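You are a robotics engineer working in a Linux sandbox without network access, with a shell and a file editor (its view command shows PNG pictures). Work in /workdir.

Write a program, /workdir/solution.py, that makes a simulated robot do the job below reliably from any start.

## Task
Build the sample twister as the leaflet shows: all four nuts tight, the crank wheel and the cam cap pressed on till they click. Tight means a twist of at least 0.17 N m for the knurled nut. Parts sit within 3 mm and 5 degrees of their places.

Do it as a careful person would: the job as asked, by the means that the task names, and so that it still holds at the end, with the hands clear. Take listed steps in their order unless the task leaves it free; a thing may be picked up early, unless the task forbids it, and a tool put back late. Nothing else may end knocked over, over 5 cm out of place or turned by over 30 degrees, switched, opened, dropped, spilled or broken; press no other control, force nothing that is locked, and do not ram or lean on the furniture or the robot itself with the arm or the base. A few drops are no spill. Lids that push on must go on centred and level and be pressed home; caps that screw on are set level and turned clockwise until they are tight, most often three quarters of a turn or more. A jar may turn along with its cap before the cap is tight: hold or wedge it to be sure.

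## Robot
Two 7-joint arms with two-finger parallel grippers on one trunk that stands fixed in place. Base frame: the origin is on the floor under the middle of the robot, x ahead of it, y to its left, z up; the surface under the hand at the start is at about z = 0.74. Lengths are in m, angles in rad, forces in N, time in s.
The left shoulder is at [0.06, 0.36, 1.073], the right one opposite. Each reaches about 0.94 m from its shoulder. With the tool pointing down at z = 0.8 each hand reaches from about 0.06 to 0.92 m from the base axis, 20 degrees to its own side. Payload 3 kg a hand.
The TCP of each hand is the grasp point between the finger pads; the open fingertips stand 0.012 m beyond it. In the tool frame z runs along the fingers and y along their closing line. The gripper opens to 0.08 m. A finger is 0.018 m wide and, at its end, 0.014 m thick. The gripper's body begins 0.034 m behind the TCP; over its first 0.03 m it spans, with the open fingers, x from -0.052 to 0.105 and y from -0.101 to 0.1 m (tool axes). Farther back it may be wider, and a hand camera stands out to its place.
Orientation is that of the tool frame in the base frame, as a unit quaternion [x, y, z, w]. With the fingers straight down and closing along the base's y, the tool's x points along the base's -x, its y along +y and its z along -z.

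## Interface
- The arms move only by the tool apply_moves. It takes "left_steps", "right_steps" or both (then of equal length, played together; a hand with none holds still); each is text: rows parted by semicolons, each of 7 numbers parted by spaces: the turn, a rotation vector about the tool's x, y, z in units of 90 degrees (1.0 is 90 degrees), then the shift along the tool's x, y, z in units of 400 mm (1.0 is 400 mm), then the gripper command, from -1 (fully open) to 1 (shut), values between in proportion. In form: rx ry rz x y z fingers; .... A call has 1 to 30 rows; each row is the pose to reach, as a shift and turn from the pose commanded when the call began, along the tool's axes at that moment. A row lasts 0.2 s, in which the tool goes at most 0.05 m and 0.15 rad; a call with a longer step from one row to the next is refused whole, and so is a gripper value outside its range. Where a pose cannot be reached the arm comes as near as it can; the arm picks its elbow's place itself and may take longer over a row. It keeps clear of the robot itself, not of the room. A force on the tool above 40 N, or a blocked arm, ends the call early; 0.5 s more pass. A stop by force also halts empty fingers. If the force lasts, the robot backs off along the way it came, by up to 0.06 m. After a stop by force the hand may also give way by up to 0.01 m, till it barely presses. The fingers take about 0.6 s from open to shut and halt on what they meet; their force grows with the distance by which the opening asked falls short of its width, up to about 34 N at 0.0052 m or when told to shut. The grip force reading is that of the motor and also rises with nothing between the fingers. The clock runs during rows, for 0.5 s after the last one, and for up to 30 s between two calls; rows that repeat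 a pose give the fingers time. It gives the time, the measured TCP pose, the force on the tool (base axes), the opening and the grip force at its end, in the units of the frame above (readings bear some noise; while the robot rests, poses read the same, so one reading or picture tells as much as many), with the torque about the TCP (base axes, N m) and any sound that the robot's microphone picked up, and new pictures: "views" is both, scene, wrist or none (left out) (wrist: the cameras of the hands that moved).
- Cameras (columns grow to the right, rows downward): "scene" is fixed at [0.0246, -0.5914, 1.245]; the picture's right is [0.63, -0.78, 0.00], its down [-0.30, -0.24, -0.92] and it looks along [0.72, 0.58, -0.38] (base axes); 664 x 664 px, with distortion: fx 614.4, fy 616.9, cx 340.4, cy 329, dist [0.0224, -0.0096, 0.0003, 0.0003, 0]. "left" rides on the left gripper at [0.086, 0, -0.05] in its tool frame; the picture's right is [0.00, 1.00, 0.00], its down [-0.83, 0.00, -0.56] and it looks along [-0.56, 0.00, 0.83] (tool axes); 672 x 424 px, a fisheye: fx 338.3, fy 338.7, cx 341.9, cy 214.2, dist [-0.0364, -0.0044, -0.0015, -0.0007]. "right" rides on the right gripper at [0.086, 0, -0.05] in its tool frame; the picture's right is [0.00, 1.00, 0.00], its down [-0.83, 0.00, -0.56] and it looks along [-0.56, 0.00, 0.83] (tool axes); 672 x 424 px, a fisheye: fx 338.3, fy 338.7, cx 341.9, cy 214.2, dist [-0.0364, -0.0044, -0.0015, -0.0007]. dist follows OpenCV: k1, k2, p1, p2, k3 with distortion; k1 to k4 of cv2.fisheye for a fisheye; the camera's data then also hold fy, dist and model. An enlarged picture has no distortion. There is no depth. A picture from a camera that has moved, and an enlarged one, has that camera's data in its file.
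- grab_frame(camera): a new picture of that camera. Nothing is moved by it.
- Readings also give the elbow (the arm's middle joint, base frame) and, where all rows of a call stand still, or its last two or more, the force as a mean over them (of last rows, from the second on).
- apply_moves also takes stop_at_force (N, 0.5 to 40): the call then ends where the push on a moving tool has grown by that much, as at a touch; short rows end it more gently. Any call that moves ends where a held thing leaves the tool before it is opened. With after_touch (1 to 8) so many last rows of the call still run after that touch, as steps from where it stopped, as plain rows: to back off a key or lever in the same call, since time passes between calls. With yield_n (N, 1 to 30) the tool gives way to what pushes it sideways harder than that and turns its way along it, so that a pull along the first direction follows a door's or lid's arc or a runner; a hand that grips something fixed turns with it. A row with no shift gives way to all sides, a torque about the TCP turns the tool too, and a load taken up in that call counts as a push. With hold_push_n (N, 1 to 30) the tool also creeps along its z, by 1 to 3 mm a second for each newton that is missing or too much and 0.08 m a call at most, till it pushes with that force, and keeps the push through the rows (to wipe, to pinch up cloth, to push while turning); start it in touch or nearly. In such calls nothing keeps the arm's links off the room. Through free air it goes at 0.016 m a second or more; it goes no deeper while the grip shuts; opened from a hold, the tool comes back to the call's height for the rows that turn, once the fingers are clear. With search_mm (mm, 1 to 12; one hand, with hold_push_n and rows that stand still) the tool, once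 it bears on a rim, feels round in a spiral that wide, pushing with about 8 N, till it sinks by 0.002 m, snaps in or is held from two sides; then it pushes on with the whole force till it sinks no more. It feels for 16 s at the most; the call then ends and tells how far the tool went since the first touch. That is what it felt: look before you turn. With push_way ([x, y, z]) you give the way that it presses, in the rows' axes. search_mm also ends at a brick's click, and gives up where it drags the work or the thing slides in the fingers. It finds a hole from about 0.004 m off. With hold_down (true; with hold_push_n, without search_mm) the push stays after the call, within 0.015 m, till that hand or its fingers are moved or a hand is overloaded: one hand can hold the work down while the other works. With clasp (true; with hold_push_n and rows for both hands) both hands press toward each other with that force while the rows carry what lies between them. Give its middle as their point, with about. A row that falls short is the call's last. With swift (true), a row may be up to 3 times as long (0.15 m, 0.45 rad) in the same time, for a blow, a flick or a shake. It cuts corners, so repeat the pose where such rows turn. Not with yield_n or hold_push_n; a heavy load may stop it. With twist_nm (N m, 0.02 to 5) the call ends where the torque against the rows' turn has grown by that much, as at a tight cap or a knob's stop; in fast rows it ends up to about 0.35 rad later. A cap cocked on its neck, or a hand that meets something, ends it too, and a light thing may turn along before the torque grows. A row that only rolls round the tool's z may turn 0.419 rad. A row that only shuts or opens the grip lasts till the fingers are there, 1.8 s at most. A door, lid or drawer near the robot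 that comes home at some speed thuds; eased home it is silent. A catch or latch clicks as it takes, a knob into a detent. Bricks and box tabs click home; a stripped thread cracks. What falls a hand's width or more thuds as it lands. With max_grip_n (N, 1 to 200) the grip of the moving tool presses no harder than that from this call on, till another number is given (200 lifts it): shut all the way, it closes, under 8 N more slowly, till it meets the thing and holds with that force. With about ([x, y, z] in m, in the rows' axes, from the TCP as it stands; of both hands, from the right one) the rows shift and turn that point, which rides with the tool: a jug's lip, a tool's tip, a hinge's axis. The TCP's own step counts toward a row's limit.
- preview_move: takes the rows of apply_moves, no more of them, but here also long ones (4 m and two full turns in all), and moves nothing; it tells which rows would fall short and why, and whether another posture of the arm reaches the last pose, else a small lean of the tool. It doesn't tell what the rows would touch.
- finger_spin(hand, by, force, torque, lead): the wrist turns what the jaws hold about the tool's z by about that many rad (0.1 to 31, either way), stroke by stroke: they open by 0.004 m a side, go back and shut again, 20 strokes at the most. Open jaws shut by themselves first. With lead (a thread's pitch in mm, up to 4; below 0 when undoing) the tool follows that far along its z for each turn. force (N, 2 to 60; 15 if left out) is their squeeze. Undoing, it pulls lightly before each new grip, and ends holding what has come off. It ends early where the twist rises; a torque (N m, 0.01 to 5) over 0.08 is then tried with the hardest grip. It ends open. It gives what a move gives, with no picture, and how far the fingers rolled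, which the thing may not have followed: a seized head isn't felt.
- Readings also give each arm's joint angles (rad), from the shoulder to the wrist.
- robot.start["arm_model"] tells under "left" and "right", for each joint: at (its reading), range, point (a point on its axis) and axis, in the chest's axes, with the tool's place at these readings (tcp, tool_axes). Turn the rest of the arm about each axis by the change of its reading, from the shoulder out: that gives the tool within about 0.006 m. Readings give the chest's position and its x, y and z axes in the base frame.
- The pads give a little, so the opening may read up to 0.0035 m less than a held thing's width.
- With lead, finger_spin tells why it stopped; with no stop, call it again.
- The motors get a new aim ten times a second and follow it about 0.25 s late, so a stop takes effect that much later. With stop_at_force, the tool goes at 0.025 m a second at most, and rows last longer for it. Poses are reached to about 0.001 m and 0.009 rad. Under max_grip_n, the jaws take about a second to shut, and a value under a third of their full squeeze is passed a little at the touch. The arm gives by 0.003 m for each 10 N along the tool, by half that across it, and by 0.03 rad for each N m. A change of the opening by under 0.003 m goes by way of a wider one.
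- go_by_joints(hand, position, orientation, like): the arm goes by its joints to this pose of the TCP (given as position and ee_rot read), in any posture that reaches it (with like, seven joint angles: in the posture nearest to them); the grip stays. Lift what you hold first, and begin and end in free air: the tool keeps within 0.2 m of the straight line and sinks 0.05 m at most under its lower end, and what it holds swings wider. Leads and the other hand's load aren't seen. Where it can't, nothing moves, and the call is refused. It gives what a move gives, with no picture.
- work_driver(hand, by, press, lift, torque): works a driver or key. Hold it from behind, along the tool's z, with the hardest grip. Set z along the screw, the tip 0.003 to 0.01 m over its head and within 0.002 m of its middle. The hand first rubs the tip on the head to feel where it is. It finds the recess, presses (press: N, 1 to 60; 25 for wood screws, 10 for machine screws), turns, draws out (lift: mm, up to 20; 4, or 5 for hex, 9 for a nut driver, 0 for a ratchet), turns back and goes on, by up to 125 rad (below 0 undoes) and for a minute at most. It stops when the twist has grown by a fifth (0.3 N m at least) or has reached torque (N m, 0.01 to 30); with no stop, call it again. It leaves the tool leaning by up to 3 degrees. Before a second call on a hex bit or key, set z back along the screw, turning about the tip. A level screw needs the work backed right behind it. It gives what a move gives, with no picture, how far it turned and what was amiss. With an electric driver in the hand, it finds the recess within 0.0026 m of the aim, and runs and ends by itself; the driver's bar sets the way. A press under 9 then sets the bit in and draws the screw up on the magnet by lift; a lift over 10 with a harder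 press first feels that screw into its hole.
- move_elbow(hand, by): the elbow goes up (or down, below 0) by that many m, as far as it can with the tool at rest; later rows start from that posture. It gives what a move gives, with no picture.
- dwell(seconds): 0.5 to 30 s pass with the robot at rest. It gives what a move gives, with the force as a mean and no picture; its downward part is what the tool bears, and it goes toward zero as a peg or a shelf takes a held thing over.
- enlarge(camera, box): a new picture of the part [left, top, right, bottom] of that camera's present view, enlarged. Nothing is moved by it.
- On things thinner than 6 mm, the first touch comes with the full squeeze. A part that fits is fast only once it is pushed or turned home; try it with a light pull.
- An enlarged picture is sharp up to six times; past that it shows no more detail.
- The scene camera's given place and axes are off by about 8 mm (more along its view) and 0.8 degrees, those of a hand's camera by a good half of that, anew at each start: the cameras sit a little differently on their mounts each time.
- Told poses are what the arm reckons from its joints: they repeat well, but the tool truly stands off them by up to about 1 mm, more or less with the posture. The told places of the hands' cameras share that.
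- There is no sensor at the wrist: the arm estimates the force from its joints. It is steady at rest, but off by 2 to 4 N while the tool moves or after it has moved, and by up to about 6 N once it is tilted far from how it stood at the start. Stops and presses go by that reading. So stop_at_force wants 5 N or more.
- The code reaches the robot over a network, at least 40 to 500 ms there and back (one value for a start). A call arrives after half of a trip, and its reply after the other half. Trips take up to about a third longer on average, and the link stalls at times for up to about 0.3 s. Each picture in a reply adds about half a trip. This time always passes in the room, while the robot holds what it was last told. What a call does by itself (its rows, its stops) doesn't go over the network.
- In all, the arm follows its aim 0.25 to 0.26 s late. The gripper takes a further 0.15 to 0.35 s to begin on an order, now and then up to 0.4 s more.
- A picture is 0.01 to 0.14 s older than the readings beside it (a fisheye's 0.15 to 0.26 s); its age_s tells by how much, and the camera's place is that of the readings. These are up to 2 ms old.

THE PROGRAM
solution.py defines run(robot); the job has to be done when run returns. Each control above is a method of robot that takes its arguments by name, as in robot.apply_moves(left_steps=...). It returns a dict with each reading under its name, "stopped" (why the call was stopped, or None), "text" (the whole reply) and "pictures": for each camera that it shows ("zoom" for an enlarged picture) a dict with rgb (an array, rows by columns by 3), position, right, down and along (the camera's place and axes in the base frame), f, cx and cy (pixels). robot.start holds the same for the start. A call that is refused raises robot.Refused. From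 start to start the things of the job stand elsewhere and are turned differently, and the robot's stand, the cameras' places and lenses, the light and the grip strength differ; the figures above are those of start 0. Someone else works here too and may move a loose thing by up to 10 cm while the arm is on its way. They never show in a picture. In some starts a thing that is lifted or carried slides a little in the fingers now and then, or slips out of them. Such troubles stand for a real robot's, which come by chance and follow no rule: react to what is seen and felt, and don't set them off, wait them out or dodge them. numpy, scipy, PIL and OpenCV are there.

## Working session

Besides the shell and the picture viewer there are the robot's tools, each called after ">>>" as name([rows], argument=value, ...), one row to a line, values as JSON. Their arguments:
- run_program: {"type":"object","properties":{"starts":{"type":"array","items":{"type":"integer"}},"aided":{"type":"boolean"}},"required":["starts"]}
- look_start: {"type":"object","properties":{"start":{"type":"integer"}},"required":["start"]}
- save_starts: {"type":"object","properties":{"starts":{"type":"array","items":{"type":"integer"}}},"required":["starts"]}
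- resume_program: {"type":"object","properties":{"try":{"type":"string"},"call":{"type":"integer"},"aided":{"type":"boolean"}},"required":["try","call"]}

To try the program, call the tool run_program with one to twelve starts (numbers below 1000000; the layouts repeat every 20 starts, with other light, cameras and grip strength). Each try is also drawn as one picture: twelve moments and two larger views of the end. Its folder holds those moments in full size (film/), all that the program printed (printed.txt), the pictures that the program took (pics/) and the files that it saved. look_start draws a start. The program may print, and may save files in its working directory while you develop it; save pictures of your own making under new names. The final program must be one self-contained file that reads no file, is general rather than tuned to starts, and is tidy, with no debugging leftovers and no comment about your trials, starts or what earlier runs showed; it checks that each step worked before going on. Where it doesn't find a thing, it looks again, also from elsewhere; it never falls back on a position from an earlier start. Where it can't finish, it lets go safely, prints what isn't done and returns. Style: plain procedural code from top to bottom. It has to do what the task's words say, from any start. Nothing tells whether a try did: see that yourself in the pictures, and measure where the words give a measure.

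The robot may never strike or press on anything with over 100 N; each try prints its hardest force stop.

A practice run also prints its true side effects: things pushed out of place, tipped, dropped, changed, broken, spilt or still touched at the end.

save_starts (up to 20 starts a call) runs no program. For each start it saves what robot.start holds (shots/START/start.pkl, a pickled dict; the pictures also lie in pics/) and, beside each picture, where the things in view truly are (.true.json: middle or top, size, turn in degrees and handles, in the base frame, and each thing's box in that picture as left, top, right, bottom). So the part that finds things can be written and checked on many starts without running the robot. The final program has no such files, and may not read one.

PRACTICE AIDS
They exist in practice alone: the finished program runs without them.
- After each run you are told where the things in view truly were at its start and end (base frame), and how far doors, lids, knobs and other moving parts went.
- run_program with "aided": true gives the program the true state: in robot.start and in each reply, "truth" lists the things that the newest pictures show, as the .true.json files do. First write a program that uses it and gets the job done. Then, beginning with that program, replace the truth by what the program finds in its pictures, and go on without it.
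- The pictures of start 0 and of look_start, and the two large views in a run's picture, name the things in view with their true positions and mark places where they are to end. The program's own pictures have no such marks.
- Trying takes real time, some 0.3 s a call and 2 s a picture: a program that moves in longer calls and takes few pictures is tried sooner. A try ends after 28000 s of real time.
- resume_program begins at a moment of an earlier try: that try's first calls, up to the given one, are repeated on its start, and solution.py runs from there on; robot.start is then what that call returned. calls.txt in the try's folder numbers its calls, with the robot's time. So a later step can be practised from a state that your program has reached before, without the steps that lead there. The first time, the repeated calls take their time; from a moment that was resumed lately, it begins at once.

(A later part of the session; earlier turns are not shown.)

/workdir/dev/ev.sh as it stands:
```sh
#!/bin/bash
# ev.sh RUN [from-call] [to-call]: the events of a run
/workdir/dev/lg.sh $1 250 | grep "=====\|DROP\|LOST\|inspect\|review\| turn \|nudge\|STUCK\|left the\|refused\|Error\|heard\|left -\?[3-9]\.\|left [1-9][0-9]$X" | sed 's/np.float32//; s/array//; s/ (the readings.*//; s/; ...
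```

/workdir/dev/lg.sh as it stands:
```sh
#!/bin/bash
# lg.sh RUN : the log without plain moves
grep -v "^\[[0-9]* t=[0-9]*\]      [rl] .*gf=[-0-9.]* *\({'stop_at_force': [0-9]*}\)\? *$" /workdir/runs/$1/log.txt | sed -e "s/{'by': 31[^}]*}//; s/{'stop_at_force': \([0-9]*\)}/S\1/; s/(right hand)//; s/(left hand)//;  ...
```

>>> run_program(starts=[160,161,162,163,164,165,166,167], aided=true)

```text
start 160: the program ran to its end; ended at 1412 s after 457 calls; force stops 0; side effects: none; picture: runs/028_start160/film.png
truly, at the start (base frame, m): twister bed middle [0.826, 0.053, 0.788], turned -104.0 degrees; bearing block middle [0.721, -0.187, 0.771], turned -90.0 degrees; bearing cover middle [0.828, -0.187, 0.76], turned -90.0 degrees; bearing block middle [0.721, -0.242, 0.771], turned -90.0 degrees; bearing cover middle [0.828, -0.242, 0.76], turned -90.0 degrees; twister shaft middle [0.631, -0.262, 0.764], turned 0.0 degrees; tailstock slide middle [0.656, 0.31, 0.781], turned -90.0 degrees; tailstock spring middle [0.647, 0.435, 0.759], turned 180.0 degrees; brass jaw middle [0.746, 0.31, 0.757], turned -90.0 degrees; cam lever middle [0.781, 0.425, 0.756], turned -90.0 degrees; knurled nut middle [0.846, -0.307, 0.757], turned -90.0 degrees; knurled nut middle [0.794, -0.307, 0.757], turned -90.0 degrees; knurled nut middle [0.846, -0.367, 0.757], turned -90.0 degrees; knurled nut middle [0.731, -0.307, 0.757], turned -90.0 degrees; red crank wheel middle [0.749, -0.385, 0.778], turned 180.0 degrees; black cam cap middle [0.821, 0.31, 0.757], turned -90.0 degrees
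truly, at the end (base frame, m): twister bed middle [0.645, 0.04, 0.788], turned -94.0 degrees; bearing block middle [0.642, -0.02, 0.778], turned -94.0 degrees; bearing cover middle [0.642, -0.02, 0.811], turned -94.0 degrees; bearing block middle [0.638, -0.085, 0.778], turned -93.0 degrees; bearing cover middle [0.638, -0.085, 0.811], turned -93.0 degrees; twister shaft middle [0.641, -0.044, 0.799], turned 176.0 degrees; tailstock slide middle [0.64, 0.132, 0.788], turned -93.0 degrees; tailstock spring middle [0.647, 0.077, 0.766], turned 177.0 degrees; brass jaw middle [0.644, 0.132, 0.8], turned -94.0 degrees; cam lever middle [0.596, 0.135, 0.802], turned -94.0 degrees; knurled nut middle [0.668, -0.087, 0.83], turned -147.0 degrees; knurled nut middle [0.612, -0.018, 0.83], turned -147.0 degrees; knurled nut middle [0.608, -0.083, 0.83], turned -163.0 degrees; knurled nut middle [0.672, -0.022, 0.83], turned 176.0 degrees; red crank wheel middle [0.635, -0.137, 0.799], turned -4.0 degrees; black cam cap middle [0.621, 0.133, 0.818], turned -79.0 degrees
The twister is built.
1430 s 250 MB

start 161: the program ran to its end; ended at 1275 s after 376 calls; force stops 0; side effects: none; picture: runs/028_start161/film.png
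truly, at the start (base frame, m): twister bed middle [0.879, 0.026, 0.788], turned -70.0 degrees; bearing block middle [0.721, -0.185, 0.771], turned -90.0 degrees; bearing cover middle [0.828, -0.185, 0.76], turned -90.0 degrees; bearing block middle [0.721, -0.24, 0.771], turned -90.0 degrees; bearing cover middle [0.828, -0.24, 0.76], turned -90.0 degrees; twister shaft middle [0.631, -0.26, 0.764], turned 0.0 degrees; tailstock slide middle [0.656, 0.302, 0.781], turned -96.0 degrees; tailstock spring middle [0.659, 0.428, 0.759], turned 174.0 degrees; brass jaw middle [0.745, 0.293, 0.757], turned -96.0 degrees; cam lever middle [0.791, 0.404, 0.756], turned -96.0 degrees; knurled nut middle [0.846, -0.305, 0.757], turned -90.0 degrees; knurled nut middle [0.794, -0.305, 0.757], turned -90.0 degrees; knurled nut middle [0.846, -0.365, 0.757], turned -90.0 degrees; knurled nut middle [0.731, -0.305, 0.757], turned -90.0 degrees; red crank wheel middle [0.749, -0.383, 0.778], turned 180.0 degrees; black cam cap middle [0.82, 0.286, 0.757], turned -96.0 degrees
truly, at the end (base frame, m): twister bed middle [0.646, 0.039, 0.788], turned -93.0 degrees; bearing block middle [0.644, -0.021, 0.778], turned -93.0 degrees; bearing cover middle [0.643, -0.021, 0.811], turned -93.0 degrees; bearing block middle [0.64, -0.085, 0.778], turned -93.0 degrees; bearing cover middle [0.64, -0.085, 0.811], turned -93.0 degrees; twister shaft middle [0.642, -0.045, 0.799], turned -3.0 degrees; tailstock slide middle [0.64, 0.132, 0.788], turned -93.0 degrees; tailstock spring middle [0.647, 0.077, 0.766], turned -3.0 degrees; brass jaw middle [0.644, 0.132, 0.8], turned -93.0 degrees; cam lever middle [0.596, 0.135, 0.802], turned -94.0 degrees; knurled nut middle [0.67, -0.087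, 0.83], turned -151.0 degrees; knurled nut middle [0.613, -0.019, 0.83], turned -155.0 degrees; knurled nut middle [0.61, -0.084, 0.83], turned -158.0 degrees; knurled nut middle [0.673, -0.022, 0.83], turned -114.0 degrees; red crank wheel middle [0.638, -0.137, 0.799], turned 177.0 degrees; black cam cap middle [0.621, 0.133, 0.818], turned -83.0 degrees
The twister is built.
1369 s 191 MB

start 162: the program ran to its end; ended at 2742 s after 916 calls; force stops 0; side effects: tw spring on the floor; picture: runs/028_start162/film.png
truly, at the start (base frame, m): twister bed middle [0.844, 0.057, 0.788], turned -91.0 degrees; bearing block middle [0.721, -0.185, 0.771], turned -90.0 degrees; bearing cover middle [0.828, -0.185, 0.76], turned -90.0 degrees; bearing block middle [0.721, -0.24, 0.771], turned -90.0 degrees; bearing cover middle [0.828, -0.24, 0.76], turned -90.0 degrees; twister shaft middle [0.631, -0.26, 0.764], turned 0.0 degrees; tailstock slide middle [0.668, 0.291, 0.781], turned -90.0 degrees; tailstock spring middle [0.658, 0.416, 0.759], turned -180.0 degrees; brass jaw middle [0.758, 0.292, 0.757], turned -90.0 degrees; cam lever middle [0.791, 0.407, 0.756], turned -90.0 degrees; knurled nut middle [0.846, -0.305, 0.757], turned -90.0 degrees; knurled nut middle [0.794, -0.305, 0.757], turned -90.0 degrees; knurled nut middle [0.846, -0.365, 0.757], turned -90.0 degrees; knurled nut middle [0.731, -0.305, 0.757], turned -90.0 degrees; red crank wheel middle [0.749, -0.383, 0.778], turned 180.0 degrees; black cam cap middle [0.833, 0.293, 0.757], turned -90.0 degrees
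truly, at the end (base frame, m): twister bed middle [0.637, 0.032, 0.788], turned -89.0 degrees; bearing block middle [0.639, -0.028, 0.778], turned -89.0 degrees; bearing cover middle [0.638, -0.028, 0.811], turned -89.0 degrees; bearing block middle [0.64, -0.093, 0.778], turned -89.0 degrees; bearing cover middle [0.64, -0.093, 0.811], turned -89.0 degrees; twister shaft middle [0.639, -0.052, 0.799], turned 1.0 degrees; tailstock slide middle [0.625, 0.124, 0.788], turned -89.0 degrees; tailstock spring middle [0.452, 0.402, 0.01], turned 44.0 degrees; brass jaw middle [0.758, 0.292, 0.757], turned -90.0 degrees; cam lever middle [0.791, 0.407, 0.756], turned -90.0 degrees; knurled nut middle [0.67, -0.093, 0.83], turned -144.0 degrees; knurled nut middle [0.609, -0.029, 0.83], turned -118.0 degrees; knurled nut middle [0.61, -0.094, 0.83], turned -142.0 degrees; knurled nut middle [0.669, -0.028, 0.83], turned -96.0 degrees; red crank wheel middle [0.641, -0.144, 0.799], turned -179.0 degrees; black cam cap middle [0.833, 0.293, 0.757], turned -90.0 degrees
Stopped: a spring lies where it cannot be taken. Not fitted: spring, jaw, lever, cap.
2591 s 258 MB

start 163: the program ran to its end; ended at 1259 s after 353 calls; force stops 0; side effects: none; picture: runs/028_start163/film.png
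truly, at the start (base frame, m): twister bed middle [0.844, 0.04, 0.788], turned -102.0 degrees; bearing block middle [0.716, -0.185, 0.771], turned -87.0 degrees; bearing cover middle [0.823, -0.178, 0.76], turned -87.0 degrees; bearing block middle [0.719, -0.239, 0.771], turned -87.0 degrees; bearing cover middle [0.826, -0.233, 0.76], turned -87.0 degrees; twister shaft middle [0.63, -0.265, 0.764], turned 3.0 degrees; tailstock slide middle [0.661, 0.293, 0.781], turned -87.0 degrees; tailstock spring middle [0.646, 0.418, 0.759], turned -177.0 degrees; brass jaw middle [0.751, 0.298, 0.757], turned -87.0 degrees; cam lever middle [0.78, 0.415, 0.756], turned -87.0 degrees; knurled nut middle [0.848, -0.297, 0.757], turned -87.0 degrees; knurled nut middle [0.796, -0.3, 0.757], turned -87.0 degrees; knurled nut middle [0.851, -0.357, 0.757], turned -87.0 degrees; knurled nut middle [0.733, -0.304, 0.757], turned -87.0 degrees; red crank wheel middle [0.756, -0.381, 0.778], turned -177.0 degrees; black cam cap middle [0.826, 0.302, 0.757], turned -87.0 degrees
truly, at the end (base frame, m): twister bed middle [0.646, 0.045, 0.788], turned -92.0 degrees; bearing block middle [0.644, -0.015, 0.778], turned -92.0 degrees; bearing cover middle [0.644, -0.015, 0.811], turned -92.0 degrees; bearing block middle [0.642, -0.08, 0.778], turned -92.0 degrees; bearing cover middle [0.642, -0.08, 0.811], turned -92.0 degrees; twister shaft middle [0.643, -0.039, 0.799], turned -2.0 degrees; tailstock slide middle [0.638, 0.137, 0.788], turned -92.0 degrees; tailstock spring middle [0.649, 0.081, 0.766], turned 178.0 degrees; brass jaw middle [0.642, 0.136, 0.8], turned -92.0 degrees; cam lever middle [0.594, 0.138, 0.802], turned -92.0 degrees; knurled nut middle [0.672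, -0.081, 0.83], turned -135.0 degrees; knurled nut middle [0.614, -0.014, 0.83], turned -149.0 degrees; knurled nut middle [0.612, -0.079, 0.83], turned -146.0 degrees; knurled nut middle [0.674, -0.016, 0.83], turned -111.0 degrees; red crank wheel middle [0.64, -0.131, 0.799], turned 178.0 degrees; black cam cap middle [0.619, 0.138, 0.818], turned -73.0 degrees
The twister is built.
1258 s 199 MB

start 164: the program ran to its end; ended at 1280 s after 363 calls; force stops 0; side effects: none; picture: runs/028_start164/film.png
truly, at the start (base frame, m): twister bed middle [0.844, 0.068, 0.788], turned -94.0 degrees; bearing block middle [0.721, -0.185, 0.771], turned -90.0 degrees; bearing cover middle [0.828, -0.185, 0.76], turned -90.0 degrees; bearing block middle [0.721, -0.24, 0.771], turned -90.0 degrees; bearing cover middle [0.828, -0.24, 0.76], turned -90.0 degrees; twister shaft middle [0.631, -0.26, 0.764], turned 0.0 degrees; tailstock slide middle [0.656, 0.31, 0.781], turned -90.0 degrees; tailstock spring middle [0.647, 0.435, 0.759], turned 180.0 degrees; brass jaw middle [0.746, 0.31, 0.757], turned -90.0 degrees; cam lever middle [0.781, 0.425, 0.756], turned -90.0 degrees; knurled nut middle [0.846, -0.305, 0.757], turned -90.0 degrees; knurled nut middle [0.794, -0.305, 0.757], turned -90.0 degrees; knurled nut middle [0.846, -0.365, 0.757], turned -90.0 degrees; knurled nut middle [0.731, -0.305, 0.757], turned -90.0 degrees; red crank wheel middle [0.749, -0.383, 0.778], turned 180.0 degrees; black cam cap middle [0.821, 0.31, 0.757], turned -90.0 degrees
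truly, at the end (base frame, m): twister bed middle [0.646, 0.049, 0.788], turned -94.0 degrees; bearing block middle [0.641, -0.011, 0.778], turned -94.0 degrees; bearing cover middle [0.642, -0.011, 0.811], turned -94.0 degrees; bearing block middle [0.637, -0.076, 0.778], turned -93.0 degrees; bearing cover middle [0.637, -0.076, 0.811], turned -93.0 degrees; twister shaft middle [0.64, -0.036, 0.799], turned -3.0 degrees; tailstock slide middle [0.64, 0.142, 0.788], turned -94.0 degrees; tailstock spring middle [0.649, 0.086, 0.766], turned 176.0 degrees; brass jaw middle [0.644, 0.142, 0.8], turned -94.0 degrees; cam lever middle [0.596, 0.145, 0.802], turned -94.0 degrees; knurled nut middle [0.667, -0.078, 0.83], turned -151.0 degrees; knurled nut middle [0.612, -0.009, 0.83], turned -149.0 degrees; knurled nut middle [0.608, -0.074, 0.83], turned -152.0 degrees; knurled nut middle [0.672, -0.013, 0.83], turned -103.0 degrees; red crank wheel middle [0.634, -0.128, 0.799], turned 177.0 degrees; black cam cap middle [0.622, 0.143, 0.818], turned -79.0 degrees
The twister is built.
1331 s 213 MB

start 165: the program ran to its end; ended at 1290 s after 358 calls; force stops 0; side effects: none; picture: runs/028_start165/film.png
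truly, at the start (base frame, m): twister bed middle [0.827, 0.038, 0.788], turned -101.0 degrees; bearing block middle [0.719, -0.179, 0.771], turned -93.0 degrees; bearing cover middle [0.825, -0.184, 0.76], turned -93.0 degrees; bearing block middle [0.716, -0.234, 0.771], turned -93.0 degrees; bearing cover middle [0.823, -0.239, 0.76], turned -93.0 degrees; twister shaft middle [0.625, -0.249, 0.764], turned -3.0 degrees; tailstock slide middle [0.655, 0.287, 0.781], turned -92.0 degrees; tailstock spring middle [0.649, 0.412, 0.759], turned 178.0 degrees; brass jaw middle [0.745, 0.284, 0.757], turned -92.0 degrees; cam lever middle [0.783, 0.398, 0.756], turned -92.0 degrees; knurled nut middle [0.837, -0.305, 0.757], turned -93.0 degrees; knurled nut middle [0.785, -0.302, 0.757], turned -93.0 degrees; knurled nut middle [0.834, -0.365, 0.757], turned -93.0 degrees; knurled nut middle [0.722, -0.299, 0.757], turned -93.0 degrees; red crank wheel middle [0.737, -0.378, 0.778], turned 177.0 degrees; black cam cap middle [0.82, 0.282, 0.757], turned -92.0 degrees
truly, at the end (base frame, m): twister bed middle [0.646, 0.038, 0.788], turned -91.0 degrees; bearing block middle [0.645, -0.022, 0.778], turned -92.0 degrees; bearing cover middle [0.645, -0.022, 0.811], turned -92.0 degrees; bearing block middle [0.643, -0.087, 0.778], turned -91.0 degrees; bearing cover middle [0.643, -0.087, 0.811], turned -91.0 degrees; twister shaft middle [0.644, -0.046, 0.799], turned -1.0 degrees; tailstock slide middle [0.638, 0.13, 0.788], turned -91.0 degrees; tailstock spring middle [0.646, 0.075, 0.766], turned -1.0 degrees; brass jaw middle [0.642, 0.13, 0.8], turned -91.0 degrees; cam lever middle [0.594, 0.131, 0.802], turned -92.0 degrees; knurled nut middle [0.673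, -0.088, 0.83], turned -148.0 degrees; knurled nut middle [0.615, -0.021, 0.83], turned -151.0 degrees; knurled nut middle [0.613, -0.086, 0.83], turned -159.0 degrees; knurled nut middle [0.675, -0.023, 0.83], turned 167.0 degrees; red crank wheel middle [0.642, -0.139, 0.799], turned 178.0 degrees; black cam cap middle [0.619, 0.131, 0.818], turned -78.0 degrees
The twister is built.
1320 s 207 MB

start 166: the program ran to its end; ended at 1327 s after 375 calls; force stops 0; side effects: none; picture: runs/028_start166/film.png
truly, at the start (base frame, m): twister bed middle [0.866, 0.038, 0.788], turned -96.0 degrees; bearing block middle [0.73, -0.177, 0.771], turned -96.0 degrees; bearing cover middle [0.837, -0.188, 0.76], turned -96.0 degrees; bearing block middle [0.724, -0.232, 0.771], turned -96.0 degrees; bearing cover middle [0.831, -0.243, 0.76], turned -96.0 degrees; twister shaft middle [0.633, -0.242, 0.764], turned -6.0 degrees; tailstock slide middle [0.652, 0.285, 0.781], turned -90.0 degrees; tailstock spring middle [0.643, 0.41, 0.759], turned 180.0 degrees; brass jaw middle [0.742, 0.285, 0.757], turned -90.0 degrees; cam lever middle [0.777, 0.399, 0.756], turned -90.0 degrees; knurled nut middle [0.842, -0.31, 0.757], turned -96.0 degrees; knurled nut middle [0.79, -0.304, 0.757], turned -96.0 degrees; knurled nut middle [0.836, -0.369, 0.757], turned -96.0 degrees; knurled nut middle [0.728, -0.298, 0.757], turned -96.0 degrees; red crank wheel middle [0.738, -0.377, 0.778], turned 174.0 degrees; black cam cap middle [0.817, 0.284, 0.757], turned -90.0 degrees
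truly, at the end (base frame, m): twister bed middle [0.657, 0.05, 0.788], turned -102.0 degrees; bearing block middle [0.645, -0.008, 0.778], turned -102.0 degrees; bearing cover middle [0.644, -0.008, 0.811], turned -102.0 degrees; bearing block middle [0.631, -0.072, 0.778], turned -102.0 degrees; bearing cover middle [0.631, -0.072, 0.811], turned -102.0 degrees; twister shaft middle [0.64, -0.032, 0.799], turned -12.0 degrees; tailstock slide middle [0.665, 0.143, 0.788], turned -102.0 degrees; tailstock spring middle [0.664, 0.086, 0.766], turned 168.0 degrees; brass jaw middle [0.669, 0.143, 0.8], turned -102.0 degrees; cam lever middle [0.622, 0.153, 0.802], turned -102.0 degrees; knurled nut middle [0.66, -0.078, 0.83], turned -139.0 degrees; knurled nut middle [0.615, -0.002, 0.83], turned -153.0 degrees; knurled nut middle [0.602, -0.066, 0.83], turned -169.0 degrees; knurled nut middle [0.674, -0.015, 0.83], turned 164.0 degrees; red crank wheel middle [0.621, -0.122, 0.799], turned 168.0 degrees; black cam cap middle [0.647, 0.147, 0.818], turned -87.0 degrees
The twister is built.
1342 s 203 MB

start 167: the program ran to its end; ended at 1297 s after 384 calls; force stops 0; side effects: none; picture: runs/028_start167/film.png
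truly, at the start (base frame, m): twister bed middle [0.863, 0.033, 0.788], turned -95.0 degrees; bearing block middle [0.716, -0.186, 0.771], turned -89.0 degrees; bearing cover middle [0.823, -0.184, 0.76], turned -89.0 degrees; bearing block middle [0.717, -0.241, 0.771], turned -89.0 degrees; bearing cover middle [0.824, -0.239, 0.76], turned -89.0 degrees; twister shaft middle [0.628, -0.263, 0.764], turned 1.0 degrees; tailstock slide middle [0.658, 0.283, 0.781], turned -87.0 degrees; tailstock spring middle [0.642, 0.407, 0.759], turned -177.0 degrees; brass jaw middle [0.748, 0.288, 0.757], turned -87.0 degrees; cam lever middle [0.776, 0.405, 0.756], turned -87.0 degrees; knurled nut middle [0.844, -0.304, 0.757], turned -89.0 degrees; knurled nut middle [0.792, -0.305, 0.757], turned -89.0 degrees; knurled nut middle [0.845, -0.364, 0.757], turned -89.0 degrees; knurled nut middle [0.729, -0.306, 0.757], turned -89.0 degrees; red crank wheel middle [0.749, -0.384, 0.778], turned -179.0 degrees; black cam cap middle [0.823, 0.292, 0.757], turned -87.0 degrees
truly, at the end (base frame, m): twister bed middle [0.648, 0.037, 0.788], turned -94.0 degrees; bearing block middle [0.644, -0.023, 0.778], turned -95.0 degrees; bearing cover middle [0.644, -0.023, 0.811], turned -95.0 degrees; bearing block middle [0.639, -0.088, 0.778], turned -94.0 degrees; bearing cover middle [0.639, -0.088, 0.811], turned -94.0 degrees; twister shaft middle [0.642, -0.047, 0.799], turned -4.0 degrees; tailstock slide middle [0.644, 0.13, 0.788], turned -94.0 degrees; tailstock spring middle [0.651, 0.073, 0.766], turned -3.0 degrees; brass jaw middle [0.647, 0.131, 0.8], turned -94.0 degrees; cam lever middle [0.599, 0.134, 0.802], turned -94.0 degrees; knurled nut middle [0.669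, -0.09, 0.83], turned -154.0 degrees; knurled nut middle [0.614, -0.021, 0.83], turned -125.0 degrees; knurled nut middle [0.61, -0.086, 0.83], turned -156.0 degrees; knurled nut middle [0.674, -0.025, 0.83], turned -106.0 degrees; red crank wheel middle [0.636, -0.139, 0.799], turned 176.0 degrees; black cam cap middle [0.625, 0.132, 0.818], turned -77.0 degrees
The twister is built.
1352 s 251 MB
```

```bash
cd /workdir; dev/lg.sh 028_start162 220 | awk '/===== spring/{f=1} f' | head -60 | cut -c1-200
```

```text
[293 t=1228] ===== spring
[296 t=1234] picture 57 left
[296 t=1234] close spring(657.5,415.9,758.5,89.4|0.54)
[301 t=1243] l [674.1 278.1 879.7] yaw=-90.1 F=[0.8, -0.4, -2.2] w=0.0 gf=23.7 {'heard': 'thud, thud'} row 8 : the held thing left the tool; the commanded pose is
[301 t=1243] LOST spring
[302 t=1244] l [673.9 283.3 879.9] yaw=-89.8 F=[-0.7, 2.7, -1.0] w=0.0 gf=23.7 {'heard': 'thud'} 
[303 t=1248] TRUTH spring(452, 402, 10) y44 t90
[304 t=1248] picture 58 left
[304 t=1248] check spring(635.2,68.7,767.3,-88.6|0.02) bed(636.2,32.9,741.4,-88.6|0.77) [-0. 0. 0. -0. 0. 0.]
[306 t=1252] picture 59 left
[306 t=1252] check spring(635.7,68.3,767.1,-88.6|0.00) bed(636.7,32.5,741.3,-88.6|0.76) [ 0. 0. -0. 0. -0. 0.]
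[308 t=1257] picture 60 left
[308 t=1257] check spring(635.8,68.7,766.4,-88.7|0.06) bed(636.7,32.9,740.5,-88.7|0.79) [ 0. 0. -0. 0. -0. -0.]
[310 t=1261] picture 61 left
[312 t=1265] picture 62 left
[314 t=1268] picture 63 left
[316 t=1272] picture 64 left
[318 t=1275] picture 65 left
[320 t=1279] picture 66 left
[320 t=1279] inspect spring [636.28 170.14 753.27] ('spring(637.7,162.7,751.6,-160.7|0.20)', -0.44, array([-0.81, 0.42, -0.42]))
[322 t=1285] picture 67 left
[324 t=1289] picture 68 left
[326 t=1293] picture 69 left
[326 t=1293] inspect spring [605.82 174.55 753.11] ('spring(600.8,155.4,752.6,1.8|0.33)', -0.51, array([-1., -0., -0.]))
[328 t=1299] picture 70 left
[330 t=1302] picture 71 left
[332 t=1306] picture 72 left
[332 t=1306] inspect spring [615.94 169.81 777. ] ('spring(646.9,168.2,760.7,20.2|0.23)', -0.5, array([ 0.28, 0.94, -0.18]))
[334 t=1313] picture 73 left
[336 t=1316] picture 74 left
[338 t=1320] picture 75 left
[340 t=1323] picture 76 left
[342 t=1327] picture 77 left
[344 t=1330] picture 78 left
[344 t=1330] inspect spring [624.06 171.96 753.52] ('spring(628.5,167.3,752.0,-61.6|0.35)', -0.44, array([-0.92, -0.33, -0.22]))
[346 t=1337] picture 79 left
[348 t=1340] picture 80 left
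[350 t=1344] picture 81 left
[350 t=1344] inspect spring [651.86 175.8 764.96] ('spring(642.2,160.5,753.5,19.1|0.37)', -0.32, array([0.62, 0.25, 0.75]))
[353 t=1357] picture 82 left
[355 t=1361] picture 83 left
[357 t=1365] picture 84 left
[359 t=1368] picture 85 left
[361 t=1372] picture 86 left
[363 t=1376] picture 87 left
[363 t=1376] inspect spring [640.43 173.64 747.75] ('spring(655.1,162.6,754.8,164.8|0.19)', -0.72, array([0.81, 0.56, 0.13]))
[365 t=1383] picture 88 left
[367 t=1387] picture 89 left
[369 t=1391] picture 90 left
[369 t=1391] inspect spring [608.9 172.49 761.01] ('spring(610.9,167.6,749.5,1.5|0.00)', -0.57, array([-0. , 0.5 , -0.86]))
[371 t=1398] picture 91 left
[373 t=1402] picture 92 left
[375 t=1406] picture 93 left
[377 t=1408] picture 94 left
[379 t=1412] picture 95 left
[381 t=1416] picture 96 left
[381 t=1416] inspect spring [632.51 64.16 774.73] ('spring(634.5,62.9,769.7,-94.7|0.32)', 0.26, array([-0.63, 0.47, 0.62]))
[381 t=1416] turn left 19.2 pick [ 0.09 0.07 -0.99 633.14 67.91 779.05] place [ 0.35 -0.2 -0.91 642.31 289.44 767.03] [0. 0.5 0.87]
[386 t=1433] LOST spring
[389 t=1438] picture 97 left
```

```bash
cd /workdir; for s in 160 161 163 164 165 166 167; do echo "-- $s"; dev/ev.sh 028_start$s | grep -v "=====\|heard"; done
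```

```text
-- 160
[155] LOST nut
[168] inspect nut [ 698 -143 751] ('nut(697,-145,740,-111|0.95)', 1.05, ([-0., -0., 1.]))
[168] turn right 24 pick [ -0.02 0.1 -0.99 697 -146 755] place [ 0.05 0.09 -0.99 739 -195 763] [0. 0. 1.]
[184] inspect nut [ 740 -195 756] ('nut(740,-194,749,-67|0.98)', 1.08, ([-0., 0., 1.]))
[257] LOST nut
[269] inspect nut [ 809 -278 758] ('nut(809,-279,749,-55|0.97)', 1.07, ([0., 0., 1.]))
[303] r [ 747 -361 879] yaw=89 w=0.0 gf=25 row 4 : the held thing left the tool
[303] LOST wheel
[316] inspect wheel [ 747 -369 772] ('wheel(748,-362,777,-90|0.83)', 0.9, ([0. , 0.49, 0.87]))
[401] LOST lever
[414] inspect lever [791 426 759] ('lever(807,426,749,-88|0.85)', 0.93, ([-0., -0., 1.]))
-- 161
[284] left 9.7 off aim [ 0.22 -0.38 -9.75 -0. -0.7 -0.16]
-- 163
-- 164
-- 165
-- 166
[47] r [615 -32 814] yaw=32 w=0.0 gf=16 row 30 : the held thing left the tool
[57] l [649 107 770] yaw=-104 w=0.0 gf=16 row 22 : the held thing left the tool
-- 167
[183] LOST nut
[195] inspect nut [ 818 -240 759] ('nut(818,-240,749,147|0.97)', 1.06, ([ 0., -0., 1.]))
```

```bash
cd /workdir; for d in runs/01[5-9]_* runs/02*; do [ -f $d/log.txt ] || continue; awk -v d=$(basename $d) '/=====/{k=$NF} /left the tool/ && k!=""{ s=$0; sub(/yaw=.*gf=/,"gf=",s); sub(/: the held.*/,"",s); sub(/stopped in/,"",s); gsub(/ +/," ",s); p=s; want=1} want && /TRUTH/{ t=$0; sub(/.*TRUTH/,"",t); print d, k, p, "->", substr(t,1,70); want=0}' $d/log.txt; done | sed "s/{'[a-z_]*': [^}]*}//g" | cut -c1-190
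```

```text
018_start1 block [100 t=361] r [645.9 -26.7 814.2] gf=32.0  row 1 (right hand) ->  block(647, -27, 778) y-89 t0
018_start5 nut [211 t=542] r [ 718.9 -193.8 879.6] gf=27.5 row 7 (right hand) ->  nut(797, -299, 759) y-97 t45
019_start12 cover [300 t=513] r [ 753.5 -195.9 793.1] gf=15.7 row 1 (right hand) ->  cover(638, -94, 874) y-94 t0
019_start2 block [78 t=166] r [ 721.2 -184.5 804.1] gf=15.1 row 1 (right hand) ->  block(679, -149, 756) y-90 t76
020_start11 cover [112 t=210] r [ 771.1 -181.1 927.1] gf=21.5 row 8 (right hand) ->  cover(817, -182, 760) y-96 t0
020_start13 block [60 t=144] r [642.7 -33.7 898.9] gf=34.8 row 8 (right hand) ->  block(726, -205, 759) y-80 t90
020_start5 cover [113 t=198] r [ 825.3 -183.6 793. ] gf=24.4 row 1 (right hand) ->  cover(643, -31, 872) y-92 t1
020_start5 slide [266 t=1029] l [635.9 100.9 835.7] gf=27.2 row 12 (left hand) ->  slide(638, 111, 793) y-92 t8
021_start13 block [82 t=189] r [ 714.5 -160.6 811.1] gf=34.8 row 2 (right hand) ->  block(643, -32, 887) y-91 t0
021_start13 slide [499 t=968] l [662.6 199.1 880. ] gf=34.5 row 4 (left hand) ->  slide(635, 101, 835) y-92 t0
021_start13 spring [560 t=1081] l [662.6 347.2 881. ] gf=34.7 row 7 (left hand) ->  spring(651, 441, 759) y41 t90
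021_start17 block [95 t=203] r [ 821.4 -170.8 924.1] gf=20.8 row 8 (right hand) ->  cover(826, -203, 759) y-84 t90
021_start18 cover [240 t=477] r [ 710.2 -193.7 842.1] gf=23.4 row 3 (right hand) ->  cover(643, -12, 874) y-94 t0
021_start18 cover [302 t=587] r [ 579.5 -174.8 923.9] gf=23.5  row 8 (right hand) ->  cover(391, -176, 11) y51 t0
021_start18 slide [589 t=1166] l [646.9 201. 879.8] gf=23.3 row 7 (left hand) ->  slide(654, 309, 781) y-93 t0
022_start108 cover [135 t=276] r [639.7 -80.5 887.1] gf=20.5  row 11 (right hand) ->  cover(736, -90, 751) y80 t180
022_start108 cover [190 t=407] r [ 686.5 -110.1 886.3] gf=21.5  row 8 (right hand) ->  cover(639, -81, 873) y81 t0
022_start114 wheel [257 t=1104] r [ 681.1 -192.7 883.2] gf=18.4  row 9 (right hand) ->  wheel(733, -335, 777) y179 t90
025_start140 block [60 t=140] r [ 721.9 -185.8 803.2] gf=29.2 row 1 (right hand) ->  block(643, -20, 887) y-93 t0
025_start140 block [99 t=216] r [ 720.8 -241.5 803.4] gf=29.3 row 1 (right hand) ->  block(640, -85, 887) y-93 t0
025_start140 slide [310 t=1276] l [641.1 182.5 879.5] gf=26.4 row 8 (left hand) ->  slide(661, 306, 781) y-88 t0
026_start132 wheel [239 t=395] r [ 739.9 -356.6 866.1] gf=31.7 row 3 (right hand) ->  wheel(740, -372, 778) y0 t90
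026_start132 wheel [260 t=430] r [ 686.9 -229.9 884.9] gf=28.8  row 8 (right hand) ->  wheel(740, -374, 774) y19 t108
026_start140 lever [741 t=1587] l [625.1 133.6 859.3] gf=28.0  row 12 (left hand) ->  lever(466, -12, 7) y-125 t180
027_start132 nut [169 t=304] r [ 688.7 -112.5 881.1] gf=32.2  row 9 (right hand) ->  nut(729, -286, 759) y-123 t45
027_start132 lever [379 t=635] l [739.7 297.8 881.5] gf=30.3 row 8 (left hand) ->  lever(815, 311, 756) y139 t180; cap(835, 282, 757) y-86 t0
027_start140 block [66 t=154] r [644.4 -19.5 882.7] gf=29.6 row 2 (right hand) ->  block(645, -21, 778) y-93 t0
028_start160 nut [155 t=271] r [671.4 -20.2 872.1] gf=26.6  row 13 (right hand) ->  nut(697, -147, 748) y-82 t0
028_start160 wheel [303 t=1183] r [ 747.9 -361.5 879.9] gf=25.1 row 4 (right hand) ->  wheel(747, -385, 778) y0 t90
028_start162 spring [301 t=1243] l [674.1 278.1 879.7] gf=23.7  row 8 (left hand) ->  spring(452, 402, 10) y44 t90
```

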